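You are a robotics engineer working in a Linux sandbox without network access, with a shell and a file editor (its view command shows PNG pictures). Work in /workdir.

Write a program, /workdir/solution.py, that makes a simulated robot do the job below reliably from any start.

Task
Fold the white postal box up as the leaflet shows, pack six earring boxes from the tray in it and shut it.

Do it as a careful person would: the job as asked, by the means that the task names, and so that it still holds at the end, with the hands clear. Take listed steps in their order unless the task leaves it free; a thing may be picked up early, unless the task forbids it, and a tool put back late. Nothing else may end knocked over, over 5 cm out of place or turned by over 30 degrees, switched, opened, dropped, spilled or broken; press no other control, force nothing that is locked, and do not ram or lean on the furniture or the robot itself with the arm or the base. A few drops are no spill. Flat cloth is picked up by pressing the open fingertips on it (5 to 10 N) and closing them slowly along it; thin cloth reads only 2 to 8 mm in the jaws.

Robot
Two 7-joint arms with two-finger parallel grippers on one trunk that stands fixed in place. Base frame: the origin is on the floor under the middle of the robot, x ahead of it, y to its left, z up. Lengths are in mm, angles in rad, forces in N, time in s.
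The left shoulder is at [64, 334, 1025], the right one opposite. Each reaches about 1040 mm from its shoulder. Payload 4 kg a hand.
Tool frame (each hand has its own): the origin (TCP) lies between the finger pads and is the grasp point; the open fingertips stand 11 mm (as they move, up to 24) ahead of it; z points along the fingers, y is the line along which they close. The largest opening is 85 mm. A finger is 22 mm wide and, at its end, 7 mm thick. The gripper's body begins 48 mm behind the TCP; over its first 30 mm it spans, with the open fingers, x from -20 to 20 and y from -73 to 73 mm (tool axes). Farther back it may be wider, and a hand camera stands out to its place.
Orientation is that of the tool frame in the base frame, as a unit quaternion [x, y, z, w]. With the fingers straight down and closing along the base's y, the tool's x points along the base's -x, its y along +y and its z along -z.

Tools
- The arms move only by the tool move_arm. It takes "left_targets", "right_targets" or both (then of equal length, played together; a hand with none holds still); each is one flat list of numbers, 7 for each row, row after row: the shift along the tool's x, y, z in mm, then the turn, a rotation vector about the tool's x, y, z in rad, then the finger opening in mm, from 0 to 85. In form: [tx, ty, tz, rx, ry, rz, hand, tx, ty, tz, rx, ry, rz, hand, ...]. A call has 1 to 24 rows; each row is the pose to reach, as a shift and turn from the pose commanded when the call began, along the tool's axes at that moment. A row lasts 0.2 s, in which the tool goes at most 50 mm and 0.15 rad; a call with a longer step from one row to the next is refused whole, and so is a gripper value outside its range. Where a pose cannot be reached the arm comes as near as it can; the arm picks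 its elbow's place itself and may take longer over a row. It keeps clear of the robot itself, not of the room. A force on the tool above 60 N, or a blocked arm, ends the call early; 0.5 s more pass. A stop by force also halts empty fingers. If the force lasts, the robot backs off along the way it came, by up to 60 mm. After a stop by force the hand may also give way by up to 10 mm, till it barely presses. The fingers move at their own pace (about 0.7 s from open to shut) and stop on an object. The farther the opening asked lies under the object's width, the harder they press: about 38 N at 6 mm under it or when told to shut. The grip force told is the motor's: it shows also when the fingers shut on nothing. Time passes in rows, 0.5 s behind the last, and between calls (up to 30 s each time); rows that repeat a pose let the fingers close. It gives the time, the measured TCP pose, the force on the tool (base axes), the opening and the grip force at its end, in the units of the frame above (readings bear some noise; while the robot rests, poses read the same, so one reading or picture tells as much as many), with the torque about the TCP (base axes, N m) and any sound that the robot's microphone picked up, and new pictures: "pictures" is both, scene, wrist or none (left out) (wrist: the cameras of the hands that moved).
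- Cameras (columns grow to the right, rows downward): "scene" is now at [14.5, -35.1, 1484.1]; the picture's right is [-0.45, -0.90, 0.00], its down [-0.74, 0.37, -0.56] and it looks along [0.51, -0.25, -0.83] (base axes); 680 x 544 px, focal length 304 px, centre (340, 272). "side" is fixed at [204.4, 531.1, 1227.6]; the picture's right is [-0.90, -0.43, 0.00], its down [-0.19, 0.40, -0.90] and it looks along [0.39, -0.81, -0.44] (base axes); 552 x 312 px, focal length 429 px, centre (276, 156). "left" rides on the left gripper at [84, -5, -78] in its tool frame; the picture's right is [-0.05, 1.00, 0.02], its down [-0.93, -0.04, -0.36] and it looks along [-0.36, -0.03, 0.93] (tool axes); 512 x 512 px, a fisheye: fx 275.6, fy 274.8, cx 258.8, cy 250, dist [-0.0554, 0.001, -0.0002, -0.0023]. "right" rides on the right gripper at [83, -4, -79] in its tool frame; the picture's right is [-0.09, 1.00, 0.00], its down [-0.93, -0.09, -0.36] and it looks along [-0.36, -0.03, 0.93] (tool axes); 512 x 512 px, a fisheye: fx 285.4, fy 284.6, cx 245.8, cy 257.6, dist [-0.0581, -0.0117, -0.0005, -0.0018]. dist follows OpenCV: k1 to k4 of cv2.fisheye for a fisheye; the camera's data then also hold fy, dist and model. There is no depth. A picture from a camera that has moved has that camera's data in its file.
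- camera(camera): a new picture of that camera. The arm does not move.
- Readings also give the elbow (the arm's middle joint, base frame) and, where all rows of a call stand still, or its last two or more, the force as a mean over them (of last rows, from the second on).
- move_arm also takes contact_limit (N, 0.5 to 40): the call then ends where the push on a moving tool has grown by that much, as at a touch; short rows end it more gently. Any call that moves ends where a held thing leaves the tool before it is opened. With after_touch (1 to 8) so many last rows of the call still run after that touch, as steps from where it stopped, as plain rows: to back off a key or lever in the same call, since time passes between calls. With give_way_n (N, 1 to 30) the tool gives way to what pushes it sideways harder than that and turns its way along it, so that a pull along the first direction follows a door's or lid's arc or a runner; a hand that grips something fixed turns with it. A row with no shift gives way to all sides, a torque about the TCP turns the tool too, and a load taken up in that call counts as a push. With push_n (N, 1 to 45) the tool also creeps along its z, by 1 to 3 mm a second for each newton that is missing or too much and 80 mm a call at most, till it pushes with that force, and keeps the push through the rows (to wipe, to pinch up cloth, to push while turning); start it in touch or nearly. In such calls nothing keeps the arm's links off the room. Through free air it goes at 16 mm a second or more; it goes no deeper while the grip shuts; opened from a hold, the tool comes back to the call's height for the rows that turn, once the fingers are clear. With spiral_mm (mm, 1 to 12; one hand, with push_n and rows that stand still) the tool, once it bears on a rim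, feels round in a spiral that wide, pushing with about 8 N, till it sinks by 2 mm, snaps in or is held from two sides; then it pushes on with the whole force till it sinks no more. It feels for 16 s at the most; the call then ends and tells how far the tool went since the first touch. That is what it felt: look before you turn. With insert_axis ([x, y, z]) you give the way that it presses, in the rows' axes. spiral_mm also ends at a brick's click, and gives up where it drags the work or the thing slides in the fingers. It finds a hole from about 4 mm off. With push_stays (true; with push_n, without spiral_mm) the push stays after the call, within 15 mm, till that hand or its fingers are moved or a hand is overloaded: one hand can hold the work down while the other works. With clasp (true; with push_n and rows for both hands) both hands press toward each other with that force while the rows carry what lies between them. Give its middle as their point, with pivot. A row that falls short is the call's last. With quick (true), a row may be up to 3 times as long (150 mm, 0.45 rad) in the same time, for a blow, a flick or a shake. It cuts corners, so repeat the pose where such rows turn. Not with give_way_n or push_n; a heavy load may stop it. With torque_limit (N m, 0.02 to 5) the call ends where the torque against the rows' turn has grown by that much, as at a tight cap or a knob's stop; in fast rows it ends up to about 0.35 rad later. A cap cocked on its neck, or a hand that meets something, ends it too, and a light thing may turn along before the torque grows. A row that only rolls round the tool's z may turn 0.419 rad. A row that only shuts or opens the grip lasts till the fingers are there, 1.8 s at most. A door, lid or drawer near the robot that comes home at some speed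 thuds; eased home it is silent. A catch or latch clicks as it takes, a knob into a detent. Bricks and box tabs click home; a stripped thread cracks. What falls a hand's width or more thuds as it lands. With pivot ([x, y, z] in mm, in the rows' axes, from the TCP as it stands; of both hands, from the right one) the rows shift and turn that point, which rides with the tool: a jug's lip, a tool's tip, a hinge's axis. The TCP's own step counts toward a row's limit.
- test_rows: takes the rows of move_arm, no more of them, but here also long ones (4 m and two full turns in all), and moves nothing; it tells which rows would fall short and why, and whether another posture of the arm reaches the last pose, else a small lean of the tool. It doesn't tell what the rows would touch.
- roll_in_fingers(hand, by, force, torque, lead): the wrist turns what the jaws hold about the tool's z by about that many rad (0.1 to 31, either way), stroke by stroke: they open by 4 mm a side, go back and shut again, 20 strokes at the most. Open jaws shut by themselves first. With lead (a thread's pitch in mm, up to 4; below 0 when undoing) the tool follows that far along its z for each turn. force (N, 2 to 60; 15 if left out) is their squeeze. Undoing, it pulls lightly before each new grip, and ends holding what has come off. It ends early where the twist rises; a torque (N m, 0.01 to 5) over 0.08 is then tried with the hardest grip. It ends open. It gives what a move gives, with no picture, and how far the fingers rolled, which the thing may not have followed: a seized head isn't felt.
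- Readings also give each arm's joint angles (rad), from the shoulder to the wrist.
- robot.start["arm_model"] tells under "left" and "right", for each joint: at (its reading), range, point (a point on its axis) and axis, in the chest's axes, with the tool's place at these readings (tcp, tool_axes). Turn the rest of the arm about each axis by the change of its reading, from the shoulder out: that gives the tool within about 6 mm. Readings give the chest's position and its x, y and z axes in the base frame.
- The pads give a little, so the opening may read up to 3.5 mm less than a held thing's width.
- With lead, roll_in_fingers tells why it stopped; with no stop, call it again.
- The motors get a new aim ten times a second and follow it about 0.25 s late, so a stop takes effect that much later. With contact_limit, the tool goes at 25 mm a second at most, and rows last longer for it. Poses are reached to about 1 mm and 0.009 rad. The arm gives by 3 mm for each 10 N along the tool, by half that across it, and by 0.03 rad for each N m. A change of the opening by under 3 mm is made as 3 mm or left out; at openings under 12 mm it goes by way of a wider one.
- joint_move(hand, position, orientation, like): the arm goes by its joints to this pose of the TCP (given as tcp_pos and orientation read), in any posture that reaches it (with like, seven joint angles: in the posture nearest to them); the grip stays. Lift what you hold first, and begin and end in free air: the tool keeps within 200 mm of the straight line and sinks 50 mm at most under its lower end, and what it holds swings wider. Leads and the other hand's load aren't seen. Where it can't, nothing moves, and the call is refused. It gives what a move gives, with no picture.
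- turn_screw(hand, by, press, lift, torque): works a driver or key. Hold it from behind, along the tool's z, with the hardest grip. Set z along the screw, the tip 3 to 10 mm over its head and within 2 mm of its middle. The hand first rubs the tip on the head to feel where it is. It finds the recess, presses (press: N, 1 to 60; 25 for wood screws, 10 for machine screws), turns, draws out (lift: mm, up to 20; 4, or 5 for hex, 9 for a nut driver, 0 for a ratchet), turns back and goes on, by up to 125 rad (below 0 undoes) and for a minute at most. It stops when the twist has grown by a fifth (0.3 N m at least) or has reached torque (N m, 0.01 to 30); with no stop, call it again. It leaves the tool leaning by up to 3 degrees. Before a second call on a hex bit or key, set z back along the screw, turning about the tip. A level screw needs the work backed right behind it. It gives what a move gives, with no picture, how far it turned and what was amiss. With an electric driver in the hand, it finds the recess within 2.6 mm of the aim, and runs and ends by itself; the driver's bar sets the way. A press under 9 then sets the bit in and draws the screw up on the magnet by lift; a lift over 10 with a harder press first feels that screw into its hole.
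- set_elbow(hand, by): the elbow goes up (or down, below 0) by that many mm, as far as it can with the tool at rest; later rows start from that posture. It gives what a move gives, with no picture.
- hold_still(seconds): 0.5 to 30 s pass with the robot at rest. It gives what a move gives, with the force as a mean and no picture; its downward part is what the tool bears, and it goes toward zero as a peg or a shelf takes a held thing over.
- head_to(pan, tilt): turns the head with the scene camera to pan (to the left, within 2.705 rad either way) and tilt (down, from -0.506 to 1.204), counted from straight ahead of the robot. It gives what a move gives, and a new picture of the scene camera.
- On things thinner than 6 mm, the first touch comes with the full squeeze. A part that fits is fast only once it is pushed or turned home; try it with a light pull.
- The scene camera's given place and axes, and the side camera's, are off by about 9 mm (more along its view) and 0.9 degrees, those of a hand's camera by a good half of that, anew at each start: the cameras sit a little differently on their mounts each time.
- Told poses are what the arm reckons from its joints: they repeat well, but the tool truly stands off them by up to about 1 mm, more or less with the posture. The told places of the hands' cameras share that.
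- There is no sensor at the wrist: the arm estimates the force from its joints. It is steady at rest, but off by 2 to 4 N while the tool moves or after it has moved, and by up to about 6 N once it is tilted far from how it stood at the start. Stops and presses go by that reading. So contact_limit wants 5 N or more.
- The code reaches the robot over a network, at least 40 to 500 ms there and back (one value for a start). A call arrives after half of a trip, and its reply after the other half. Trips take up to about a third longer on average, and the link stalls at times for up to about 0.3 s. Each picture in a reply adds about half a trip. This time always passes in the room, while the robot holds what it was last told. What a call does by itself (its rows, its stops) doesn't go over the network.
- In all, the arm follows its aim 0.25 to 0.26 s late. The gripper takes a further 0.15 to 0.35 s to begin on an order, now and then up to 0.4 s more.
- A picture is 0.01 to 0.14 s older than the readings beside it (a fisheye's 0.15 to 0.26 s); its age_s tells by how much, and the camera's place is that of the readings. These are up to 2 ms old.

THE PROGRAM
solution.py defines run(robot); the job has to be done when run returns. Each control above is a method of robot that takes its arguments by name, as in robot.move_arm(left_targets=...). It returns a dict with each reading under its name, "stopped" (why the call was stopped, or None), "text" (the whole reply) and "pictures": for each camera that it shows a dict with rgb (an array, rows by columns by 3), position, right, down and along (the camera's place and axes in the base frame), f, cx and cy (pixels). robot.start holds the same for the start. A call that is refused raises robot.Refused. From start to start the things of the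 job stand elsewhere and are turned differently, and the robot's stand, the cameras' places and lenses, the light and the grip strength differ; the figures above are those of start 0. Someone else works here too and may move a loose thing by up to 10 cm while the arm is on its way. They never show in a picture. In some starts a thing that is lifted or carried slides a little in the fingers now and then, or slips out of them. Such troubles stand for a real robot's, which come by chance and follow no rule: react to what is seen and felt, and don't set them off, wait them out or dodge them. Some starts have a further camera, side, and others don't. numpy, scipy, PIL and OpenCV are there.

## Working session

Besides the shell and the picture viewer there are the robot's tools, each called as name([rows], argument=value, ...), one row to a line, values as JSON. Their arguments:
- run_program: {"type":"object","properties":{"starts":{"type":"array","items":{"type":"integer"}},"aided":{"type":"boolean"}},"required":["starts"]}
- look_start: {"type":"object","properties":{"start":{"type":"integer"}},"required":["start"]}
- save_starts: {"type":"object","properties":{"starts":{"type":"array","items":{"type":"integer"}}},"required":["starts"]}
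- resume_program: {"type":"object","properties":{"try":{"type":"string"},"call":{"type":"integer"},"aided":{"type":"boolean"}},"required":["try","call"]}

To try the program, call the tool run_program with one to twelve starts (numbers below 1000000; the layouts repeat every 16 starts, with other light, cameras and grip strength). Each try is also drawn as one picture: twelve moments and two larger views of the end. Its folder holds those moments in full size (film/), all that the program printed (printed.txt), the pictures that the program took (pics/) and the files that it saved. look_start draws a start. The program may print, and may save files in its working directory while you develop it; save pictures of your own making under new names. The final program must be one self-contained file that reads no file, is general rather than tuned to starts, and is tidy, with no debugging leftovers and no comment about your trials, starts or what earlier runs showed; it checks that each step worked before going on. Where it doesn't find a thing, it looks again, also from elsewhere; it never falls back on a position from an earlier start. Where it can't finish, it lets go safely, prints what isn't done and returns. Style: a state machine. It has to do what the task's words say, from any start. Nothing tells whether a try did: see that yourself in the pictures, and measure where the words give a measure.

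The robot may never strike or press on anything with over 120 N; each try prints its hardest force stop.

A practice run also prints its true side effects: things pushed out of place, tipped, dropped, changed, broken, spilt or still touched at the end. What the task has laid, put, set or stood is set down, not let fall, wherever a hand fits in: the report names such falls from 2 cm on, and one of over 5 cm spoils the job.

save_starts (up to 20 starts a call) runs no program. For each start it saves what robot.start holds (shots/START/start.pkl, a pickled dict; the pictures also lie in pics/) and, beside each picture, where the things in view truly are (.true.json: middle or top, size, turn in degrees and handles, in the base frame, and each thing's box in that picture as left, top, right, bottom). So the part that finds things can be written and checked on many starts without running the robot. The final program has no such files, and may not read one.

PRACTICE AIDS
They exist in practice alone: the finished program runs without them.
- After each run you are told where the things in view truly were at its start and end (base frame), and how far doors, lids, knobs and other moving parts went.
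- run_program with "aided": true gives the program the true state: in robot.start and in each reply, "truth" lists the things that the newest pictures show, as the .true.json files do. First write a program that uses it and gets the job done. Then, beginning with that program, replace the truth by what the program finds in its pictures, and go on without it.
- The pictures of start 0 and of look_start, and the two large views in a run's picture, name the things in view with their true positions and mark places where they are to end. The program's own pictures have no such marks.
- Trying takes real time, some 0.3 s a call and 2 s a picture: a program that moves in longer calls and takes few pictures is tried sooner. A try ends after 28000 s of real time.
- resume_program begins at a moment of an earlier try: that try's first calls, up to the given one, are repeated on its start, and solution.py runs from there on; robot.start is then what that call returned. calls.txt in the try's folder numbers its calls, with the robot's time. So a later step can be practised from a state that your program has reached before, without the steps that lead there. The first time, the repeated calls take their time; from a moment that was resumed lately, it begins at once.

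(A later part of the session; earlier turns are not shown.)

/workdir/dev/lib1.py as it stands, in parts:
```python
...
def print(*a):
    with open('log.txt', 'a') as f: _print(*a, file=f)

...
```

```bash
cd /workdir && cat dev/p2_vision.py dev/p3_search.py
```

```text
# ---------------------------------------------------------------- seeing

CELL = 4.
GRID = np.stack(np.meshgrid(np.arange(-100, 1100, CELL), np.arange(-760, 760, CELL), indexing='ij'), -1)


def cells(points):
    return (np.asarray(points)[..., :2] - GRID[0, 0]) / CELL


class View:
    """One picture with its camera. mount is the camera's own error: a shift (mm) and a turn (degrees)."""

    def __init__(self, picture, name, mount=None, hands=()):
        self.name, self.data, self.hands = name, picture, hands
        self.rgb = np.asarray(picture['rgb'], np.float32)
        self.told = np.array(picture['position'], float)
        self.axes = Rotation.from_matrix(np.array([picture['right'], picture['down'], picture['along']]).T).as_matrix()
        self.remount(np.zeros(6) if mount is None else mount)
        smooth = cv2.GaussianBlur(self.rgb, (0, 0), 0.7)
        self.light = smooth.min(2)

    def remount(self, mount):
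        self.mount = np.array(mount, float)
        self.eye = self.told + self.axes @ self.mount[:3]
        self.R = self.axes @ turn(self.mount[3:], 1.)

    def project(self, points):
        d, c = (np.asarray(points, float) - self.eye) @ self.R, self.data
        r = np.hypot(d[..., 0], d[..., 1]) + 1e-9
        angle = np.arctan2(r, d[..., 2])
        if 'dist' in c:
            bent = angle * np.polyval(list(c['dist'])[::-1] + [1.], angle ** 2)
        else:
            bent = np.tan(np.minimum(angle, 1.3))
        bent = np.where(angle > 1.25, 9., bent) / r
        return np.stack([c['cx'] + c['f'] * bent * d[..., 0], c['cy'] + c.get('fy', c['f']) * bent * d[..., 1]], -1)

    def covers(self, pixels, margin=6):
        h, w = self.light.shape
        inside = (pixels > margin).all(-1) & (pixels < (w - margin, h - margin)).all(-1)
        if 'dist' in self.data:
            inside &= np.linalg.norm(pixels - (self.data['cx'], self.data['cy']), axis=-1) < 1.0 * self.data['f'] - margin
        return inside

    def unhidden(self, points):
        """Which points no hand or arm hides."""
        clear = np.ones(points.shape[:-1], bool)
        way = points - self.eye
        for middle, R, half in self.hands:
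            e, d = (self.eye - middle) @ R, way @ R
            d = np.where(np.abs(d) < 1e-9, 1e-9, d)
            a, b = (-half - e) / d, (half - e) / d
            enter, leave = np.minimum(a, b).max(-1), np.maximum(a, b).min(-1)
            clear &= ~((enter < leave) & (enter > 0) & (enter < 1))
        return clear

    def sample(self, image, pixels):
        pixels = pixels.astype(np.float32)
        return cv2.remap(image, pixels[..., 0], pixels[..., 1], cv2.INTER_LINEAR, borderMode=cv2.BORDER_REPLICATE)

    def from_above(self, z, grid=GRID):
        """The colours of the level z at the grid's points, and which of these the camera sees."""
        points = np.dstack([grid, np.full(grid.shape[:2], z)])
        pixels = self.project(points)
        return self.sample(self.rgb, pixels), self.covers(pixels) & self.unhidden(points)


def hand_solids(tcp, R, gap, elbow=None):
    """Boxes (middle, axes, half sizes) that enclose a hand and, given its elbow, its arm."""
    tip = finger_reach(gap)
    parts = [((0, 0, -110), (42, 48, 62)), ((0, 0, -70), (22, 76, 30))]
    for s in (1, -1):
        parts += [((0, s * (gap / 2 + 7), tip - 20), (13, 9, 22)),
                  ((0, s * (gap / 2 + 16), tip - 52), (22, 28, 20))]
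    if elbow is not None:
        parts += [((65, 0, -105), (50, 52, 38)), ((0, 0, -260), (55, 55, 110))]
    solids = [(tcp + R @ middle, R, np.array(half, float)) for middle, half in parts]
    if elbow is not None:
        wrist = tcp - 310 * R[:, 2]
        along = unit(np.array(elbow) - wrist)
        across = unit(np.cross(along, [0.1, 0.2, 1.]))
        solids.append(((wrist + elbow) / 2, np.array([across, np.cross(along, across), along]).T, np.array([60, 60, 220.])))
    return solids


def finger_reach(gap):
    """How far the finger ends stand ahead of the TCP."""
    return math.sqrt(57.5 ** 2 - (gap / 2 - 5.5) ** 2) - 33.


def visible_edges(box, view, panels):
    """Outline points that the view should show with the table or a dark cut edge beyond them."""
    found = []
    frames = box.frames()
    for name in panels:
        R, t = frames[name]
        points, normals, cut = SAMPLES[name]
        facing = (view.eye - t) @ R[:, 2]
        flat = np.c_[points, np.full(len(points), math.copysign(CARD / 2, facing))]
        P, N = flat @ R.T + t, np.c_[normals, np.zeros(len(points))] @ R.T
        sight = view.eye - P
        distance = np.linalg.norm(sight, axis=1)
        good = view.covers(view.project(P)) & (abs(facing) / distance > 0.25)
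        for probe in (P - 3 * N, P + 3 * N):
            good &= view.unhidden(probe)
        good &= box.hits(view.eye, P - 2.5 * N, skip=name) > 0.99
        beyond = box.hits(view.eye, P + 2.5 * N, skip=name)
        edge_shows = cut & ((sight * N).sum(1) / distance > 0.45) & (beyond > 0.99)
        good &= np.isinf(beyond) | edge_shows
        pixels = view.project(P)
        along = view.project(P + np.cross(R[:, 2], N)) - pixels
        across = along[:, ::-1] * (1, -1) / (np.linalg.norm(along, axis=1, keepdims=True) + 1e-9)
        across *= np.sign(((view.project(P + N) - pixels) * across).sum(1, keepdims=True))
        if good.any():
            found.append((name, flat[good], pixels[good], across[good]))
    return found


def find_edges(view, pixels, across, span):
    """Where, within span pixels across the expected edge, white card ends; and whether it does."""
    steps = np.arange(-span - 3, span + 3.01, 0.5)
    light = view.sample(view.light, pixels[:, None] + steps[None, :, None] * across[:, None])
    fall = (light[:, :-4] - light[:, 4:])[:, 3:-3]
    steps = steps[5:-5]
    best = np.argmax(fall[:, 1:-1] * (1 - 0.4 * (steps[1:-1] / span) ** 2), 1) + 1
    rows = np.arange(len(best))
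    a, b, c = fall[rows, best - 1], fall[rows, best], fall[rows, best + 1]
    shift = steps[best] + 0.25 * (a - c) / np.minimum(a - 2 * b + c, -1e-6)
    real = (b >= a) & (b >= c) & (b > 8) & (b > 0.1 * light[rows, best + 2])
    return pixels + np.where(real, shift, 0)[:, None] * across, real


def fit_box(box, views, free, panels=None, spans=(8, 4, 2.5), remount=False):
    """Move the free values (name: how far they may be off) till the outline lies on the pictures' edges.

    Gives the box and the share of its expected outline that was found. With remount the cameras' mounts move too.
    """
    names = list(free)
    cameras = sorted({view.name for view in views}) if remount else []
    loose = np.array([free[n] for n in names] + [5, 5, 5, 0.6, 0.6, 0.6] * len(cameras), float)
    prior = np.array([box[n] for n in names] + [0.] * 6 * len(cameras))
    x = np.r_[prior[:len(names)], [v for c in cameras for v in next(w for w in views if w.name == c).mount]]

    def apply(x):
        for view in views if remount else ():
            at = len(names) + 6 * cameras.index(view.name)
            view.remount(x[at:at + 6])
        return box.changed(dict(zip(names, x)))

    def misses(x):
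        frames = apply(x).frames()
        return np.concatenate([((view.project(flat @ frames[name][0].T + frames[name][1]) - seen) * across).sum(1)
                               for view, name, flat, seen, across in matches])

    for span in spans:
        matches, expected, now = [], 0, apply(x)
        for view in views:
            for name, flat, pixels, across in visible_edges(now, view, panels or PANELS):
                seen, real = find_edges(view, pixels, across, span)
                matches.append((view, name, flat[real], seen[real], across[real]))
                expected += len(real)
        if sum(len(m[2]) for m in matches) < 8:
            return box, 0.
        for step in range(4):
            miss = misses(x)
            if step % 2 == 0:
                slope = np.array([(misses(x + 0.01 * e) - miss) / 0.01 for e in np.eye(len(x))]).T
            weight = 1 / (1 + (miss / (span / 4)) ** 2) ** 2
            x = x - np.linalg.solve(slope.T @ (weight[:, None] * slope) + np.diag(4 / loose ** 2),
                                    slope.T @ (weight * miss) + 4 * (x - prior) / loose ** 2)
    miss = misses(x)
    fit_box.debug = matches, miss  # dev
    return apply(x), float((np.abs(miss) < 1.5).sum() / expected)


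def silhouette(box, eye):
    """The cells of the table that the box hides from the eye."""
    mask = np.zeros(GRID.shape[:2], np.uint8)
    for name, (R, t) in box.frames().items():
        corners = PANELS[name][3] @ R[:, :2].T + t
        cast = eye + (corners - eye) * ((eye[2] - box['z']) / (eye[2] - corners[:, 2:]))
        cv2.fillPoly(mask, [np.round(16 * cells(cast)[:, ::-1]).astype(np.int32)], 1, shift=4)
    return mask > 0


def slopes(image, blur):
    return np.dstack(np.gradient(cv2.GaussianBlur(image.astype(np.float32), (0, 0), blur)))


def search_box(box, view, yaws):
    """Look all over the table for the box's outline at these turns; gives the box there and how well it matches."""
    rgb, seen = view.from_above(box['z'])
    edges = slopes(np.log(rgb.min(2) + 10), 1.2) * seen[..., None]
    edges /= np.linalg.norm(edges, axis=2, keepdims=True) + 0.04
    best, found = -1., box
    for yaw in yaws:
        shape = slopes(silhouette(box.changed({'yaw': yaw}), view.eye), 1.)
        left, top, width, height = cv2.boundingRect(shape.any(2).astype(np.uint8))
        match = cv2.matchTemplate(edges, shape[top:top + height, left:left + width], cv2.TM_CCORR)
        _, score, _, (column, row) = cv2.minMaxLoc(match / np.linalg.norm(shape, axis=2).sum())
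        if score > best:
            best = score
            found = box.changed({'x': box['x'] + CELL * (row - top), 'y': box['y'] + CELL * (column - left), 'yaw': yaw})
    return found, best
```

```bash
cd /workdir && cat dev/p4_arms.py dev/p5_job.py dev/d_wrap.py dev/t4.py
```

```text
# ---------------------------------------------------------------- the arms
# A hand's pose is [x, y, z, azimuth, lean x, lean y, gap]: the point midway between the finger ends, the way
# that the hand's camera stands out, how far the hand leans toward x and y, and the opening.

WRIST_RANGE = 175.


def attitude(azimuth, lean_x, lean_y):
    return turn([-lean_y, lean_x, 0], 1.) @ turn(Z, azimuth) @ np.diag([1., -1., -1.])


def tool_frame(pose):
    R = attitude(*pose[3:6])
    return pose[:3] - R[:, 2] * finger_reach(pose[6]), R


def changed(pose, **values):
    pose = np.array(pose, float)
    for name, value in values.items():
        pose[{'z': 2, 'azimuth': 3, 'lean': slice(4, 6), 'gap': 6}[name]] = value
    return pose


class Arms:
    def __init__(self, robot):
        self.robot, self.reply, self.clicks = robot, robot.start, 0
        self.shoulder, self.aim = {}, {}
        for hand in HANDS:
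            joint = np.array(robot.start['arm_model'][hand]['point'][1]) @ np.array(self.reply['chest axes'])
            self.shoulder[hand] = joint + self.reply['chest position']
            roll = SIGN[hand] * math.degrees(self.reply[hand + '_joint angles'][6])
            azimuth = self.outward(hand, self.reply[hand + '_tcp_pos']) - roll
            self.aim[hand] = changed(np.zeros(7), azimuth=azimuth, gap=np.clip(self.gap(hand), 0, 85))
            self.aim[hand] = self.measured(hand)

    def outward(self, hand, point):
        """The azimuth in the middle of the wrist's range."""
        return bearing(np.asarray(point)[:2] - self.shoulder[hand][:2])

    def azimuth(self, hand, point, wanted):
        middle = self.outward(hand, point)
        return middle + wrap(wanted - middle)

    def gap(self, hand):
        return self.reply[hand + '_finger_gap']

    def force(self, hand):
        return np.array(self.reply[hand + '_ft_force'], float)

    def tool(self, hand):
        return np.array(self.reply[hand + '_tcp_pos']), Rotation.from_quat(self.reply[hand + '_orientation']).as_matrix()

    def measured(self, hand):
        (tcp, R), (azimuth, gap) = self.tool(hand), self.aim[hand][[3, 6]]
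        lean = math.degrees(math.atan2(np.hypot(*R[:2, 2]), -R[2, 2])) * toward(bearing(-R[:, 2]))
        azimuth += wrap(bearing(turn([lean[1], -lean[0], 0], 1.) @ R[:, 0]) - azimuth)
        return np.r_[tcp + R[:, 2] * finger_reach(gap), azimuth, lean, gap]

    def give(self, hand):
        """How far the hand is held off its aim; the arm is springy, so this shows even a light push."""
        return (self.measured(hand) - self.aim[hand])[:3]

    def take(self, reply):
        self.reply = {**self.reply, **reply}
        self.clicks += sum(line.count('click') for line in reply['text'].split('\n') if line.startswith('heard'))

    def wait(self, seconds):
        self.take(self.robot.hold_still(seconds=seconds))

    def play(self, rows, **options):
        """One call of move_arm through these poses; tells why it stopped, if it did."""
        for hand, poses in rows.items():
            origin, axes = tool_frame(self.aim[hand])
            options[hand + '_targets'] = [
                float(value) for pose, (tcp, R) in zip(poses, map(tool_frame, poses))
                for value in (*(tcp - origin) @ axes, *Rotation.from_matrix(axes.T @ R).as_rotvec(), pose[6])]
        self.take(self.robot.move_arm(pictures='none', **options))
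        for hand, poses in rows.items():
            self.aim[hand] = poses[-1]
            if self.reply['stopped'] or 'push_n' in options or np.linalg.norm(self.give(hand)) > 15:
                self.aim[hand] = self.measured(hand)
        return self.reply['stopped']

    def together(self, ways, step=45., swing=8., **options):
        """Move the hands through their poses, by step mm and swing degrees a row at most."""
        ways = {hand: np.vstack([self.aim[hand], way]) for hand, way in ways.items()}
        legs = {hand: np.diff(way, axis=0) for hand, way in ways.items()}
        counts = 1
        for leg in legs.values():
            turned = np.linalg.norm(leg[:, 3:6], axis=1)
            shifted = np.linalg.norm(leg[:, :3], axis=1) + 0.45 * turned + 0.2 * np.abs(leg[:, 6])
            counts = np.maximum(counts, np.ceil(np.maximum(shifted / step, turned / swing)).astype(int))
        rows = {hand: [way[i] + legs[hand][i] * (k + 1) / n for i, n in enumerate(counts) for k in range(n)]
                for hand, way in ways.items()}
        done = 0
        while done < counts.sum():
            part = {hand: poses[done:done + 24] for hand, poses in rows.items()}
            stopped = self.play(part, **options)
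            if not stopped:
                done += 24
            elif 'left the tool' in stopped:  # also told when card that a finger pushes slides off it
                behind = sum(np.linalg.norm(np.array(part[hand])[:, :6] - self.aim[hand][:6], axis=1) for hand in part)
                done += 1 + int(np.argmin(behind))
            elif 'contact_limit' in options:
                return True
            else:
                raise Trouble(stopped)
        return False

    def move(self, hand, way, **options):
        return self.together({hand: way}, **options)

    def shift(self, hand, by, **options):
        return self.move(hand, self.aim[hand] + np.r_[by, 0, 0, 0, 0], **options)

    def grip(self, hand, gap):
        self.move(hand, [changed(self.aim[hand], gap=gap)] * 4)

    def glide(self, ways):
        """A move in free air, after which the hands are where they are aimed."""
        self.together(ways)
        for hand, way in ways.items():
            self.aim[hand] = self.measured(hand)
            if np.linalg.norm(self.aim[hand][:6] - np.atleast_2d(way)[-1, :6]) > 20:
                raise Trouble(f'the {hand} hand does not get to its place')

    def rise(self, hand, z):
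        if self.aim[hand][2] < z - 5:
            self.glide({hand: changed(self.aim[hand], z=z)})

    def over(self, hand, pose, z):
        """Go up to the height z, then across to above the pose."""
        here = self.aim[hand]
        self.glide({hand: [changed(here, z=max(z, here[2])), changed(pose, z=max(z, pose[2]))]})

    def settle(self, hand, pose, **options):
        """Go exactly to a pose that should be free."""
        self.move(hand, pose, **options)
        miss = np.linalg.norm(self.measured(hand)[:3] - pose[:3])
        if miss > 4:
            raise Trouble(f'something is in the way of the {hand} hand')
        if miss > 0.7:
            self.aim[hand] = self.measured(hand)
            self.move(hand, pose)

    def touch_down(self, hand, lowest):
        """Lower the hand till it meets something, and give the height of that."""
        while self.move(hand, changed(self.aim[hand], z=lowest), contact_limit=6):
            self.shift(hand, -3 * Z)
            if self.give(hand)[2] > 1.5:
                return self.measured(hand)[2]
        raise Trouble('the hand meets nothing where the box was seen')


# ---------------------------------------------------------------- the job

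PLACE = {'x': 20, 'y': 20, 'yaw': 5}
MIDDLE = 57.


class Job:
    def __init__(self, robot):
        self.robot, self.arms = robot, Arms(robot)
        self.box, self.mounts = None, {}

    def view(self, camera):
        arms = self.arms
        arms.take(self.robot.camera(camera=camera))
        solids = [solid for hand in HANDS for solid in
                  hand_solids(*arms.tool(hand), arms.gap(hand), None if hand == camera else arms.reply[hand + '_elbow'])]
        return View(arms.reply['pictures'][camera], camera, self.mounts.get(camera), solids)

    def pose(self, hand, point, azimuth, lean=(0, 0), gap=0., box=None):
        """A hand's pose from its values in the box's axes."""
        box = box or self.box
        at = box.at(*point)
        return np.r_[at, self.arms.azimuth(hand, at, azimuth + box['yaw']), turn(Z, box['yaw'])[:2, :2] @ lean, gap]

    def aside(self, hand):
        return np.r_[self.arms.shoulder[hand] + (350, 50 * SIGN[hand], 0), 90 * SIGN[hand], 0, 0, 85]

    def find_blank(self):
        arms = self.arms
        arms.glide({hand: self.aside(hand) for hand in HANDS})
        for pan, tilt in ((0, 0.98), (-0.5, 0.9), (0.5, 0.9)):
            self.robot.head_to(pan=pan, tilt=tilt)
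            view = self.view('scene')
            guesses = [Box(x=500, z=arms.shoulder['left'][2] - drop) for drop in (240, 280, 320)]
            box, score = max((search_box(guess, view, range(0, 360, 4)) for guess in guesses), key=lambda found: found[1])
            self.box, share = fit_box(box, [view], {**PLACE, 'z': 30}, spans=(5, 3, 2))
            self.note('found', score=score, share=share)
            if share > 0.6:
                return 'calibrate'
        raise Trouble('the blank is not in sight')

    def calibrate(self):
        arms, views = self.arms, []
        middle = self.box.at(MIDDLE, 0)
        for hand in HANDS:
            for azimuth, height in ((-150, 150), (-30, 210), (90, 150)):
                azimuth = arms.azimuth(hand, middle, SIGN[hand] * azimuth)
                arms.glide({hand: [np.r_[middle[:2] - 40 * toward(azimuth), middle[2] + height, azimuth, 0, 0, 85]] * 2})
                views.append(self.view(hand))
            arms.glide({hand: np.r_[middle + 50 * Z, azimuth, 0, 0, 0]})
            z = arms.touch_down(hand, middle[2] - 50) - CARD
            self.note('touch', hand, z=z)
            arms.over(hand, self.aside(hand), z + 150)
        box, share = fit_box(self.box.changed({'z': z}), views, PLACE, spans=(24, 12, 6, 3, 2.5), remount=True)
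        self.box = box
        scene = self.view('scene')
        fit_box(self.box, [scene], {}, spans=(10, 5, 2.5), remount=True)
        self.mounts = {view.name: view.mount for view in views + [scene]}
        self.note('calibrated', share=share)
        return 'done'

    def note(self, *a, **k):
        pass

    def run(self, state='find_blank'):
        while state != 'done':
            state = getattr(self, state)()


def run(robot):
    Job(robot).run()


# ================= development wrapper
import pickle, time as _time, traceback
np.set_printoptions(suppress=True, precision=1, linewidth=250)
SHORT = {'front wall': 'front', 'wall top': 'top', 'inner wall': 'inner', 'back wall': 'back', 'lid flap': 'tuck', 'left lid wing': 'left wing', 'right lid wing': 'right wing'}
ABBR = lambda k: k if ' ' not in k else ''.join(w[0] for w in k.split())
def log(*a):
    with open('log.txt', 'a') as f: print(*a, file=f)
def fmt(v):
    if isinstance(v, (float, np.floating)): return f'{v:.2f}' if abs(v) < 2 else f'{v:.1f}'
    if isinstance(v, dict): return '{' + ' '.join(f'{ABBR(k)}={fmt(x)}' for k, x in v.items()) + '}'
    return str(v)
class Counting:
    def __init__(s, robot): s.r, s.n = robot, FIRST_CALL
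    def __getattr__(s, name):
        f = getattr(s.r, name)
        if name in ('start', 'Refused'): return f
        def call(**k):
            s.n += 1
            r = f(**k)
            extra = [l[:170] for l in r['text'].split('\n') if not l.startswith(('time', 'left_', 'right_', 'chest', 'head', 'picture', 'Picture')) and 'changed by as much' not in l and 'stops so far' not in l and name != 'camera']
            if extra: log(f'  #{s.n} note:', extra)
            return r
        return call
def true_box(reply):
    T = {}
    for t in reply.get('truth', []):
        if t['name'] == 'white postal box': T.update(x=t['centre'][0], y=t['centre'][1], z=t['foot_top_z'][0], yaw=t['yaw'] + 90, tip=t['tilt'])
        elif 'now' in t and t['name'].startswith('white'): T[SHORT.get(t['name'][17:], t['name'][17:])] = t['now']
    return T
class DevJob(Job):
    def __init__(s, robot):
        super().__init__(Counting(robot))
        s.seen = {}
    def view(s, camera):
        v = super().view(camera)
        if KEEP:
            pic = dict(v.data); pic['rgb'] = cv2.imencode('.png', np.asarray(pic['rgb']))[1]
            with open('views.pkl', 'ab') as f:
                pickle.dump(dict(n=s.robot.n, name=camera, pic=pic, hands=v.hands, mount=v.mount, box=s.box and s.box.values, truth=s.arms.reply.get('truth'), state=getattr(s, 'state', '')), f)
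        return v
    def note(s, tag, *hands, **k):
        A = s.arms
        t = f'#{s.robot.n} t={A.reply["time"]:.0f} {tag} ' + ' '.join(f'{a}={fmt(b)}' for a, b in k.items())
        for h in hands:
            t += f' | {h[0]} {s.box.local(A.measured(h)[:3])} e={A.give(h)} f={A.force(h)} g={A.gap(h)}'
        T = true_box(A.reply)
        if 'x' in T and s.box and not hands:
            c = s.box.point('floor', 0, 0)
            t += f' ERR {c[0] - T["x"]:.1f},{c[1] - T["y"]:.1f},{wrap(s.box["yaw"] - T["yaw"]):.1f}'
        new = {a: b for a, b in T.items() if abs(b - s.seen.get(a, 0)) > 0.9}
        s.seen.update(new)
        log(t + (' || ' + fmt(new) if new else ''))
        if tag == 'STATE':
            with open('states.txt', 'a') as f:
                print(s.robot.n, k['name'], pickle.dumps({a: (b.values if isinstance(b, Box) else b) for a, b in vars(s).items() if a not in ('robot', 'arms', 'seen', 'table')} | {'aim': A.aim, 'table': getattr(s, 'table', None) and s.table.dump()}).hex(), file=f)
            if k['name'] == STOP: raise SystemExit
def run(robot):
    job = DevJob(robot)
    try:
        if RESUME:
            d = pickle.loads(bytes.fromhex(RESUME[1]))
            job.arms.aim = d.pop('aim'); job.box = Box(**d.pop('box'))
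            t = d.pop('table')
            if t: job.table = load_table(t)
            vars(job).update(d)
            job.run(RESUME[0])
        else:
            job.run()
    except SystemExit:
        pass
    except Exception:
        log(traceback.format_exc())
exec(open('devlib.py').read())
for i in range(0,16,3):
    s=pickle.load(open(f'../shots/{i}/start.pkl','rb'))
    T=[t for t in json.load(open(f'../shots/{i}/pics/000_scene.true.json')) if t['name']=='white postal box'][0]
    v=view_of(s,'scene'); t0=time.time()
    R=[search_box(Box(x=500,z=1025-d),v,range(0,360,4)) for d in (240,280,320)]
    b,sc=max(R,key=lambda r:r[1]); b2,sh=fit_box(b,[v],dict(x=20,y=20,yaw=5,z=30),spans=(5,3,2))
    print(i,T['centre'],T['yaw']+90,[round(r[1],2) for r in R],[round(b2[k]) for k in('x','y','z','yaw')],round(sh,2),round(time.time()-t0,1))
```

```bash
cd /workdir && cat dev/lib1.py
```

```text
import math
import numpy as np
import cv2
from scipy.spatial.transform import Rotation as Rot
np.set_printoptions(suppress=True, precision=2, linewidth=200)

_print = print
def print(*a):
    with open('log.txt', 'a') as f: _print(*a, file=f)

def unit(v):
    v = np.asarray(v, float)
    return v / np.linalg.norm(v)

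def rot(axis, deg):
    return Rot.from_rotvec(unit(axis) * math.radians(deg)).as_matrix()

X, Y, Z = np.eye(3)
FLIP = np.diag([1., -1., -1.])
HANDS = ('left', 'right')

def reach(g):
    return math.sqrt(57.5 ** 2 - (37 - (85 - g) / 2) ** 2) - 33.

def ori(az, lx, ly):
    """camera azimuth, lean of the hand's body toward x and y (degrees)"""
    return Rot.from_rotvec(np.radians([-ly, lx, 0.])).as_matrix() @ rot(Z, az) @ FLIP

def unori(R, near):
    up = -R[:, 2]
    h = math.hypot(up[0], up[1])
    l = math.degrees(math.atan2(h, up[2])) * up[:2] / max(h, 1e-9)
    x = Rot.from_rotvec(np.radians([-l[1], l[0], 0.])).as_matrix().T @ R[:, 0]
    az = math.degrees(math.atan2(x[1], x[0]))
    return az + 360 * round((near - az) / 360), l[0], l[1]

# a pose is [x, y, z, az, lx, ly, gap]; xyz is the middle between the finger ends
def tcp(q):
    R = ori(*q[3:6])
    return np.array(q[:3], float) - R[:, 2] * reach(q[6]), R

class Arms:
    def __init__(s, robot):
        s.r = robot
        s.last = robot.start
        s.q = {}
        for h in HANDS:
            j = s.last[h + '_joint angles']
            p = s.last[h + '_tcp_pos']
            near = math.degrees(math.atan2(p[1] - (334 if h == 'left' else -334), p[0] - 64) + (-j[6] if h == 'left' else j[6]))
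            s.q[h] = np.array([0, 0, 0, near, 0, 0, min(85., s.last[h + '_finger_gap'])])
            s.sync(h)
        s.n = 0
    def meas(s, h):
        R = Rot.from_quat(s.last[h + '_orientation']).as_matrix()
        g = s.q[h][6]
        return np.r_[np.array(s.last[h + '_tcp_pos']) + R[:, 2] * reach(g), unori(R, s.q[h][3]), g]
    def force(s, h):
        return np.array(s.last[h + '_ft_force'], float)
    def sync(s, h):
        s.q[h] = s.meas(h)
    def rows(s, paths, **kw):
        a = {}
        for h, path in paths.items():
            flat = []
            p0, R0 = tcp(s.q[h])
            for q in path:
                p, R = tcp(q)
                flat += list(R0.T @ (p - p0)) + list(Rot.from_matrix(R0.T @ R).as_rotvec()) + [q[6]]
            a[h + '_targets'] = [float(v) for v in flat]
        kw.setdefault('pictures', 'none')
        s.last = s.r.move_arm(**a, **kw)
        s.n += 1
        for h, path in paths.items():
            s.q[h] = np.array(path[-1], float)
            if s.last['stopped'] or 'push_n' in kw or np.linalg.norm((s.meas(h) - s.q[h])[:3]) > 15:
                s.sync(h)
        
        extra = [l for l in s.last['text'].split('\n') if not l.startswith(('time', 'left_', 'right_', 'chest', 'head', 'left joints', 'right joints'))]
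        extra = [e for e in extra if 'changed by as much' not in e and 'stops so far' not in e]
        if extra: print('   note:', [e[:150] for e in extra])
        return s.last
    def go(s, left=None, right=None, step=45., turn=0.14, **kw):
        ways = {h: np.atleast_2d(np.array(w, float)) for h, w in (('left', left), ('right', right)) if w is not None}
        cur = {h: s.q[h] for h in ways}
        paths = {h: [] for h in ways}
        for i in range(max(len(w) for w in ways.values())):
            nxt = {h: w[min(i, len(w) - 1)] for h, w in ways.items()}
            n = 1
            for h in ways:
                d = nxt[h] - cur[h]
                ang = math.radians(np.linalg.norm(d[3:6]))
                n = max(n, math.ceil((np.linalg.norm(d[:3]) + 25 * ang + abs(reach(nxt[h][6]) - reach(cur[h][6]))) / step), math.ceil(ang / turn))
            for h in ways:
                paths[h] += [cur[h] + (nxt[h] - cur[h]) * k / n for k in range(1, n + 1)]
            cur = nxt
        n = len(next(iter(paths.values())))
        pics = kw.pop('pictures', 'none')
        i = 0
        while i < n:
            r = s.rows({h: p[i:i + 24] for h, p in paths.items()}, pictures=pics if i + 24 >= n else 'none', **kw)
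            if not r['stopped']:
                i += 24
            elif 'left the tool' in r['stopped']:
                h = next(iter(paths))
                i += 1 + int(np.argmin([np.linalg.norm(q[:6] - s.q[h][:6]) for q in paths[h][i:i + 24]]))
            else:
                break
        return s.last
    def by(s, h, d, **kw):
        q = s.q[h].copy(); q[:len(d)] += d
        return s.go(**{h: q}, **kw)
    def show(s, tag='', hs=HANDS):
        t = f'[{s.n}] {tag} t={s.last["time"]}'
        for h in HANDS:
            if h[0] not in [k[0] for k in hs]: continue
            m = s.meas(h)
            t += f' | {h[0]} {m[:3].round(1)} e={(m - s.q[h])[:3].round(1)} f={s.force(h).round(1)} g={s.last[h + "_finger_gap"]}'
        print(t)
    def box(s):
        t = [t for t in s.last['truth'] if t['name'] == 'white postal box'][0]
        return t['centre'][0], t['centre'][1], t['foot_top_z'][0], t['yaw'] + 90
    def angles(s):
        return {t['name'][17:]: t['now'] for t in s.last.get('truth', []) if 'now' in t and t['name'].startswith('white')}
    def truth(s, *keys):
        T = [t for t in s.last.get('truth', []) if t['name'] == 'white postal box']
        print('      ', *[f"{t['centre']} {t['yaw'] + 90} {t['tilt']}" for t in T], ' '.join(''.join(w[0] for w in k.split()) + f'={v}' for k, v in sorted(s.angles().items()) if abs(v) > 0.3), s.last.get('sound') or '')
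```

```bash
cd /workdir && python3 - <<'E'
import ast,re
src=open('dev/lib2.py').read()
t=ast.parse(src)
for node in t.body:
    if isinstance(node,ast.ClassDef):
        last={}
        for f in node.body:
            if isinstance(f,ast.FunctionDef): last[f.name]=f
        print('class',node.name)
        for f in last.values():
            print('\n'.join(src.split('\n')[f.lineno-1:f.end_lineno]))
    else:
        print('\n'.join(src.split('\n')[node.lineno-1:node.end_lineno]))
E
cat dev/devlib.py dev/last.sh dev/mont.py
```

```text
def rad(a): return math.radians(a)
def sin(a): return math.sin(math.radians(a))
def cos(a): return math.cos(math.radians(a))
OTHER = {'left': 'right', 'right': 'left'}
class W
    def __init__(s, robot):
        s.r, s.A = robot, Arms(robot)
        s.z = None
    def locate(s):
        s.x, s.y, z, s.yaw = s.A.box()
        if s.z is None: s.z = z + 0.1
    def P(s, h, u, v, w, az, lu=0, lv=0, gap=0):
        R = rot(Z, s.yaw)[:2, :2]
        p = np.array([s.x, s.y]) + R @ [u, v]
        mid = math.degrees(math.atan2(p[1] - (334 if h == 'left' else -334), p[0] - 64))
        a = az + s.yaw
        a += 360 * round((mid - a) / 360)
        return np.r_[p, s.z + w, a, R @ [lu, lv], gap]
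    def go(s, h, way, **kw):
        return s.A.go(**{h: way}, **kw)
    def exact(s, h, q):
        s.go(h, q)
        if np.linalg.norm((s.A.meas(h) - q)[:3]) > 0.7:
            s.A.sync(h); s.go(h, q)
    def rise(s, h, w=130):
        q = s.A.q[h].copy(); q[2] = max(q[2], s.z + w)
        s.go(h, q); s.A.sync(h)
    def to(s, h, q, w=130):
        a, b = s.A.q[h].copy(), np.array(q)
        a[2] = max(a[2], s.z + w); b[2] = max(b[2], s.z + w)
        s.go(h, [a, b]); s.A.sync(h); s.exact(h, q)
    def park(s, h, az=None):
        q = s.A.q[h].copy(); sg = 1 if h == 'left' else -1
        s.rise(h)
        s.go(h, [s.x, s.y + sg * 230, s.z + 200, q[3] if az is None else az, 0, 0, q[6]]); s.A.sync(h)
    def hold(s, h, u, v, az, lean=15, n=35):
        s.to(h, s.P(h, u, v, 3 + 11 * sin(lean) + 6, az, lean * cos(az), lean * sin(az)))
        f0 = s.A.force(h)
        s.A.by(h, [0, 0, -20], contact_limit=6)
        s.go(h, [s.A.q[h]] * 5, push_n=n, push_stays=True); s.log('hold', h)
        q = s.A.q[h].copy(); q[:2] += (s.A.force(h) - f0)[:2] / 1.8
        s.go(h, [q] * 5, push_n=n, push_stays=True); s.log('hold', h)
    def log(s, tag, h, pic=None):
        if pic: s.A.last = {**s.A.last, **s.r.camera(camera=pic)}
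        s.A.show(tag, h[0]); s.A.truth()
    def flap_pose(s, h, hinge, out, gap=50):
        def F(d, w):
            return s.P(h, hinge[0] + (d + 11) * cos(out), hinge[1] + (d + 11) * sin(out), w, out, 0, 0, gap)
        def P(a, r, pre=0, up=0):
            return F(r * cos(a) + 1.5 * sin(a) - pre, 1.5 + r * sin(a) - 1.5 * cos(a) + up)
        return F, P
    def lift(s, h, hinge, out, L, gap=50, pre=10, upto=(30, 45, 60)):
        F, P = s.flap_pose(h, hinge, out, gap)
        d = np.array([cos(out + s.yaw), sin(out + s.yaw)])
        def arc(a): return P(a, L, pre * cos(a), -0.6 * pre * sin(a))
        s.to(h, F(L + 6, 7))
        s.go(h, [F(L + 5, -2), F(L - 5, -2)], step=4); s.log('edge', h)
        off = (s.A.meas(h) - P(0, L))[:2] @ d
        s.x += off * d[0]; s.y += off * d[1]
        a = math.degrees(math.asin(12 / L))
        s.go(h, [F(L - pre, -2)] * 2 + [arc(a / 2), arc(a), arc(a), arc(a / 2), F(L + 4, 5)], step=4); s.log('first', h)
        def arc(a): return P(a, L, np.interp(a, [10, 25], [pre, 0.7 * pre]) * cos(a), -4 * sin(a))
        s.go(h, [F(L + 4, -1), F(L - pre, -1), F(L - pre, -1)] + [arc(a) for a in (10, 20, 30, 45, 60)], step=4 + L / 30); s.log('lift', h)
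        return F, P
    def side(s, h, sg, top=130, wait=30):
        s.hold(OTHER[h], 0, -40 * sg, -90 * sg)
        F, P = s.lift(h, (0, 91.5 * sg), 90 * sg, 37)
        s.go(h, [P(75, 37, 2, -8), P(90, 28, 2)] + [P(a, 28, 2 * sin(a), -1.5) for a in np.linspace(105, top, 5)], step=5); s.log('top', h)
        s.A.last = s.r.hold_still(seconds=wait)
        s.go(h, [P(130, 28), P(105, 28), P(90, 28), P(90, 28, -25)], step=10); s.log('rest', h)
    def ear(s, h, su, sv, top=160, side=80, start=-40, wait=12):
        """su: -1 front, +1 back; sv: +1 left"""
        def P(a, r=32, back=0):
            along = np.array([su * cos(a), -sv * sin(a)]); n = np.array([su * sin(a), sv * cos(a)])
            w = 14
            hv = 91.5 + ((w if a > 90 else 30) - 1.5) * cos(side) / sin(side)
            corner = np.array([7 * np.tanh(4 * n[0]), 11 * np.tanh(4 * n[1])])
            p = np.array([66 * su, sv * hv]) + r * along + (1.5 + back) * n + corner
            return s.P(h, p[0], p[1], w, 90 * sv)
        s.to(h, P(start, back=10), w=70)
        s.go(h, [P(a, np.interp(a, [60, 110], [38, 26])) for a in range(start, top + 1, 10)], step=10); s.log('ear top', h)
        s.A.last = s.r.hold_still(seconds=wait)
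        s.go(h, [P(a, back=3) for a in range(top - 20, 50, -20)], step=20); s.log('ear rest', h)
        s.rise(h, 70)
    def nudge(s, h, sg, to=95):
        F, P = s.flap_pose(h, (0, 91.5 * sg), 90 * sg, 0)
        s.to(h, P(70, 28, -5), w=70)
        s.go(h, [P(to, 28)] * 2, step=5); s.log('nudge', h)
        s.go(h, P(70, 28, -5)); s.log('nudged', h)
        s.rise(h, 70)
    def carry(s, h, sg, x, y, yaw):
        az = 0
        s.to(h, s.P(h, 0, sg * 94, 12, az, gap=40), w=70)
        s.go(h, s.P(h, 0, sg * 91.5, 12, az, gap=0), step=100)
        s.go(h, [s.A.q[h]] * 4); s.log('pinched', h)
        way = []
        s.x, s.y = x, y
        for s.yaw in np.linspace(s.yaw, yaw, 10): way.append(s.P(h, 0, sg * 91.5, 12, az, gap=0))
        s.go(h, way, step=20, turn=0.1); s.log('carried', h)
        s.go(h, [s.P(h, 0, sg * 91.5, 12, az, gap=40)] * 4); s.rise(h, 70); s.log('let go', h)
    def roll_pose(s, h, out, az, hinge_u):
        """outer pad corner at (d_o, w_o), inner pad corner at (d_i, w_i); d outward"""
        def Q(o, i):
            o, i = np.array(o, float), np.array(i, float)
            gap = np.linalg.norm(i - o); tilt = math.degrees(math.atan2(i[1] - o[1], o[0] - i[0]))
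            m = (o + i) / 2
            return s.P(h, hinge_u + m[0] * cos(out), 0, m[1], az, tilt * cos(out), 0, gap)
        return Q
    def front(s, h):
        s.hold(OTHER[h], 50, 0, 0, 20)
        F, P = s.lift(h, (-69, 0), 180, 79.2, gap=40, pre=6.5, upto=(20, 30, 45, 60))
        s.go(h, [P(75, 78.5, 2, -10), P(88, 62, 2)], step=6); s.log('top', h, 'side')
        s.go(h, [P(70, 78.5, 0, -20), P(45, 78.5, -15, -10)], step=10); s.log('rest', h)
    def roll(s, h):
        Q = s.roll_pose(h, 180, -90 if h == 'right' else 90, -69)
        def R(b, c1, c2, tilt, r=27, press=0, gap=None):
            i = s.chain(b, c1, c2, r, 1.5 - press)
            if 180 - b - c1 - c2 > tilt: i = i + 7 * np.array([cos(tilt), -sin(tilt)])
            gap = gap or (2.5 - i[0]) / cos(tilt)
            return Q((i[0] + gap * cos(tilt), i[1] - gap * sin(tilt)), i)
        s.to(h, R(42, 1, 1, 30, 36, press=-14, gap=38), w=90); s.log('pre', h, 'right')
        for q in (R(60, 6, 4, 30, 30, gap=38), R(78, 10, 6, 30, gap=38), R(91, 14, 8, 30, gap=38), R(91, 40, 10, 30, press=2, gap=38), R(91, 65, 10, 25, press=2, gap=38),
                  R(91, 90, 12, 20, press=2), R(91, 91, 35, 15, press=2), R(91, 95, 50, 5, 30, press=1), Q((2.5, 3), (-24.5, 3)), Q((2, 3), (-17, 3)), Q((2, 3), (-12, 3)), Q((1.5, 3), (-7.5, 3))):
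            s.go(h, q, step=5); s.go(h, [q] * 2); s.log(f'roll', h, 'right')
        q[6] = 0
        s.go(h, [q] * 5); s.log('shut', h, 'right')
        q[6] = 30
        s.go(h, [q] * 5); s.log('open', h, 'right')
        s.rise(h, 90); s.log('up', h, 'right')
    def chain(s, b, c1, c2, r, off=0):
        p = np.array([0, 1.5]); a = 0
        for L, t in ((37, b), (6, c1), (r, c2)):
            a += t; p = p + L * np.array([cos(a), sin(a)])
        return p + off * np.array([sin(a), -cos(a)])
    def curl(s, h, wait=20):
        az = -90 if h == 'right' else 90
        def G(b, c1, c2, r, gap, off=0):
            d, w = s.chain(b, c1, c2, r, off)
            return s.P(h, -69 - d, 0, w, az, -(90 - b - c1 - c2), 0, gap)
        s.to(h, G(44, 2, 2, 55, 30), w=100)
        s.go(h, G(44, 2, 2, 5, 30), step=15); s.log('straddle', h, 'side')
        s.go(h, [G(44, 2, 2, 5, 0)] * 2, step=100); s.go(h, [s.A.q[h]] * 3); s.log('pinch', h, 'side')
        s.go(h, [G(44 - 30 * t, min(12, 2 + 50 * t), 2 + 88 * t, 5, 0) for t in np.linspace(0.1, 1, 10)], step=8, turn=0.08); s.log('curled', h, 'side')
        s.A.last = s.r.hold_still(seconds=wait); s.log('held', h)
        s.go(h, [G(14 + 22 * t, 12 - 10 * t, 90 - 35 * t, 5, 0) for t in np.linspace(0.25, 1, 4)], step=8, turn=0.08); s.log('eased', h)
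        s.go(h, [G(36, 2, 55, 5, 25)] * 4); s.go(h, G(36, 2, 55, 55, 25)); s.A.sync(h); s.log('off', h, 'side')
    def grab(s, h):
        s.to(h, s.P(h, -66, 0, 12, -90, gap=30), w=80)
        s.go(h, [s.P(h, -66, 0, 12, -90)] * 6, step=100); s.log('grab', h)
    def ungrab(s, h):
        s.go(h, [s.P(h, -66, 0, 12, -90, gap=30)] * 5, step=100); s.rise(h, 100)
    def back(s, h):
        o = OTHER[h]
        def tilt(p, t): return np.array([-70.5, 0]) + rot(Z, t)[:2, :2] @ (np.array(p, float) + [70.5, 0]) + [0, t / 8]
        def H(t):
            u, w = tilt((-66, 12), t)
            return s.P(o, u, 0, w, -90, -t)
        def T(t, a, lean, off=0, under=16):
            p = tilt((69 + 195 * cos(a) + 1.5 * sin(a), 1.5 + 195 * sin(a) - 1.5 * cos(a)), t)
            return s.corner(h, p - under * np.array([sin(lean), cos(lean)]) + off * np.array([cos(lean), -sin(lean)]), lean)
        s.to(h, T(24, 0, 30, 45), w=130)
        s.go(o, [H(t) for t in (6, 12, 18, 24)], turn=0.05); s.log('tilted', o, 'side')
        s.go(h, T(24, 0, 30, 4), step=10)
        K = np.linspace(0.125, 1, 8)
        s.A.go(**{o: [H(24 * (1 - k)) for k in K], h: [T(24 * (1 - k), 46 * k, 30 - 8 * k) for k in K]}, turn=0.04); s.log('level', h, 'side')
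        s.go(h, [T(0, a, 20) for a in (55, 65, 75, 85, 95, 103)], step=12); s.log('top', h, 'side')
        s.A.last = s.r.hold_still(seconds=2)
        s.go(h, [T(0, a, 20) for a in (90, 75, 60, 45, 38)] + [T(0, 38, 20, 20)], step=20); s.log('rest', h, 'side')
        s.rise(h, 220)
    def lid_way(s, h, v, az, lu, lv, r=85):
        return [s.P(h, 69 + r * cos(a) - 8 * sin(a), v, 3 + 6 + r * sin(a), az, lu, lv) for a in (65, 55, 45, 35, 25, 15, 7, 2)]
    def flap(s, h, hinge, out, v, az, lu, lv, top=170, pre=11):
        o = OTHER[h]
        way = s.lid_way(o, v, az, lu, lv)
        s.to(o, way[0], w=120); s.go(o, way, step=10); s.log('tipped', o, 'side')
        f0 = s.A.force(o)
        s.A.by(o, [0, 0, -20], contact_limit=6)
        s.go(o, [s.A.q[o]] * 5, push_n=40, push_stays=True)
        q = s.A.q[o].copy(); q[:2] += (s.A.force(o) - f0)[:2] / 1.8
        s.go(o, [q] * 5, push_n=40, push_stays=True); s.log('hold', o, 'scene')
        T = [t for t in s.A.last['truth'] if t['name'] == 'white postal box'][0]
        d = np.array([cos(s.yaw), sin(s.yaw)])
        s.x, s.y = np.array(T['centre'][:2]) - 69 * (1 - cos(T['tilt'])) * d; print('lid frame', s.x, s.y, T)
        F, P = s.lift(h, hinge, out, 29, gap=40, pre=pre)
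        s.go(h, [P(75, 29, 2, -6), P(90, 22, 2)] + [P(a, 22, 2 * sin(a), 2 * cos(a)) for a in np.linspace(min(105, top), top, 6)], step=5); s.log('top', h, 'side')
        s.A.last = s.r.hold_still(seconds=12); s.log('held', h)
        s.go(h, [P(min(a, top), 22) for a in (140, 120, 100)] + [P(90, 22, -30)], step=10); s.log('rest', h)
        s.rise(h, 200); s.go(h, s.P(h, 300, 0, 200, out, gap=40)); s.A.sync(h)
        s.go(o, s.lid_way(o, v, az, lu, lv)[::-1], step=10); s.A.sync(o); s.log('back', o, 'scene')
        s.go(o, s.P(o, 20, 0, 120, az, -15)); s.locate()
    def corner(s, h, p, lean, az=0, gap=40, v=0):
        """the finger's front lower corner at p = (u, w)"""
        return s.P(h, p[0] + 11 * cos(lean), v, p[1] - 11 * sin(lean), az, lean, 0, gap)
    def close(s, h):
        o = OTHER[h]
        def S(gap, back=0): return s.P(o, -22 - back * sin(45), 91.5, 29 + back * cos(45), 0, -45, 0, gap)
        s.to(o, S(25, 60), w=130); s.go(o, S(25), step=15); s.go(o, [S(0)] * 5, step=100); s.log('side grab', o)
        s.A.by(o, [0, 0, -3])
        def L(b, e, r=95, lean=35, off=0):
            p = np.array([69 + 37 * cos(b), 1.5 + 37 * sin(b)]) + r * np.array([-cos(e), sin(e)]) + (1.5 + off + max(0, 22 * sin(lean - e))) * np.array([sin(e), cos(e)])
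            return s.corner(h, p, lean, gap=50)
        s.to(h, L(38, 140, 112, off=25), w=200); s.log('pre', h)
        for q in (L(65, 110, 112), L(90, 80, 110), L(90, 60, 100), L(90, 42, 98)):
            s.go(h, q, step=8); s.log('close', h)
        s.go(o, [S(20)] * 4 + [S(20, 70)], step=20)
        def B(u, w, lean=3): return s.P(o, u - 11 * cos(lean), 0, w - 11 * sin(lean), 180, -lean, 0, 50)
        s.A.sync(o); s.go(o, [B(-130, 90), B(-100, 56)], step=20)
        s.go(h, [L(90, 30, 96), L(90, 17)], step=5); s.log('close', h)
        for q in (B(-80, 56), B(-72, 52), B(-65, 47), B(-58, 43.5)):
            s.go(o, q, step=4); s.log('push', o, 'right')
        for q in (L(90, 13), L(90, 9), L(90, 5)):
            s.go(h, q, step=3); s.log('close', h, 'right')
        s.go(o, [B(-85, 50)], step=5); s.log('away', o, 'right')
        for q in (L(90, 0), L(90, 0, off=-5)):
            s.go(h, q, step=3); s.log('close', h, 'right')
        s.go(h, L(90, 0, off=40), step=5); s.log('off', h, 'side')
        for i in range(2):
            s.A.last = s.r.hold_still(seconds=20); s.log('off', h, 'right')
    def untip(s, h):
        T = [t for t in s.A.last['truth'] if t['name'] == 'white postal box'][0]
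        s.locate(); s.z = 737.1
        d = np.array([cos(s.yaw), sin(s.yaw)])
        s.x, s.y = np.array(T['centre'][:2]) - 69 * (1 - cos(T['tilt'])) * d
        way = [s.P(h, 69 - 60 * cos(a) + 8 * sin(a), 0, 3 + 3 + 60 * sin(a), -90, 0.2 * a) for a in (60, 50, 40, 30, 20, 10, 0, -4)]
        s.to(h, way[0], w=170); s.go(h, way, step=6); s.log('untipped', h, 'side')
        s.rise(h, 150); s.log('free', h, 'scene'); s.locate()
import pickle, json, time
for f in ('p0_head','p1_model','p2_vision','p3_search'): exec(open(f'/workdir/dev/{f}.py').read())
np.set_printoptions(suppress=True, precision=2, linewidth=200)
def view_of(reply, name, mount=None):
    solids=[]
    for h in HANDS:
        solids+=hand_solids(np.array(reply[h+'_tcp_pos']),Rotation.from_quat(reply[h+'_orientation']).as_matrix(),reply[h+'_finger_gap'],None if h==name else reply[h+'_elbow'])
    return View(reply['pictures'][name],name,mount,solids)
def draw(box, view, s=2, panels=None):
    im=cv2.resize(view.rgb.astype(np.uint8),None,fx=s,fy=s,interpolation=cv2.INTER_CUBIC)
    for name,flat,px,ac in visible_edges(box,view,panels or PANELS):
        seen,real=find_edges(view,px,ac,2.5)
        ok=real&(np.linalg.norm(seen-px,axis=1)<1.5)
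        for p,r in zip(px,ok): cv2.circle(im,tuple(int(round((v+0.5)*s-0.5)) for v in p),1,(0,255,0) if r else (255,0,0),-1)
    return im[::-1,::-1] if 'dist' in view.data else im
def save(ims,path='/tmp/m.png',cols=3):
    h=max(i.shape[0] for i in ims);w=max(i.shape[1] for i in ims);cols=min(cols,len(ims))
    W=np.zeros((h*((len(ims)+cols-1)//cols),w*cols,3),np.uint8)
    for k,i in enumerate(ims): W[(k//cols)*h:(k//cols)*h+i.shape[0],(k%cols)*w:(k%cols)*w+i.shape[1]]=i
    cv2.imwrite(path,W[:,:,::-1])
#!/bin/bash
cd /workdir/runs; d=${2:-$(ls -d [0-9]* | tail -1)}; echo $d; grep -v "force on the tool changed" $d/log.txt | python3 -c "
import sys,re
t=sys.stdin.read().replace('\n       ',' || ')
t=re.sub(r'\.0\b','',t); t=re.sub(r'\[ +','[',t); t=re.sub(r' +',' ',t)
for l in t.split('\n'): print(l[:${1:-220}])"
import sys, glob
from PIL import Image, ImageDraw
def mont(files, out='/tmp/m.png', cols=3, scale=1.0, rot=False, crop=None):
    ims=[]
    for f in files:
        im=Image.open(f).convert('RGB')
        if crop: im=im.crop(crop)
        if rot: im=im.rotate(180)
        if scale!=1: im=im.resize((int(im.width*scale),int(im.height*scale)),Image.LANCZOS)
        ImageDraw.Draw(im).text((4,4),f.split('/')[-1],fill=(255,255,0))
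        ims.append(im)
    w=max(i.width for i in ims);h=max(i.height for i in ims)
    cols=min(cols,len(ims))
    W=Image.new('RGB',(w*cols,h*((len(ims)+cols-1)//cols)))
    for k,im in enumerate(ims): W.paste(im,((k%cols)*w,(k//cols)*h))
    W.save(out)
if __name__=='__main__':
    import argparse
    a=argparse.ArgumentParser();a.add_argument('f',nargs='+');a.add_argument('-c',type=int,default=3);a.add_argument('-s',type=float,default=1);a.add_argument('-r',action='store_true');a.add_argument('-o',default='/tmp/m.png');a.add_argument('-k',type=int,nargs=4)
    a=a.parse_args();mont(a.f,a.o,a.c,a.s,a.r,a.k)
```

```bash
cd /workdir/dev && sed -i "s/true.json')) if/true.json'))['things'] if/" t4.py && python3 t4.py; cat e5.py e6.py e7.py | head -120
```

```text
0 [481.0, -141.0, 745.0] -19.0 [0.35, 0.6, 0.69] [485, -147, 727, 341] 0.92 3.4
3 [513.0, 7.0, 738.0] 145.0 [0.32, 0.48, 0.51] [513, 5, 726, 145] 0.94 3.3
6 [444.0, -15.0, 736.0] -12.0 [0.37, 0.43, 0.53] [428, -16, 719, 348] 0.82 3.4
9 [399.0, -124.0, 739.0] 5.0 [0.37, 0.51, 0.55] [409, -116, 727, 5] 0.93 3.3
12 [526.0, -14.0, 751.0] 109.0 [0.47, 0.8, 0.71] [527, -4, 738, 108] 0.9 3.4
15 [435.0, 22.0, 749.0] 50.0 [0.45, 0.58, 0.4] [426, 19, 754, 49] 0.88 3.4
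def run(robot):
    w = W(robot); A = w.A
    w.locate()
    w.front('right')
    w.curl('right')
    w.roll('right')
    A.by('right', [0, 0, 0], pictures='both'); A.truth()
def run(robot):
    w = W(robot); A = w.A
    w.locate(); h = 'left'
    A.q[h][6] = 50
    F, P = w.flap_pose(h, (0, 91.5), 90, 50)
    w.go(h, [P(75, 37, 2, -8), P(90, 28, 2)], step=5)
    for wait in (0, 0, 30, 30, 60):
        w.go(h, [P(a, 28, 2) for a in (90, 105, 120, 133)], step=8); w.log('top', h)
        for k in range(wait // 30): A.last = robot.hold_still(seconds=30)
        if wait: w.log('held', h)
        w.go(h, [P(105, 28), P(90, 28), P(90, 28, -18)], step=10); w.log(f'rest {wait}', h)
def run(robot):
    w = W(robot); A = w.A
    w.locate(); w.z = 737.1
    w.close('left')
```

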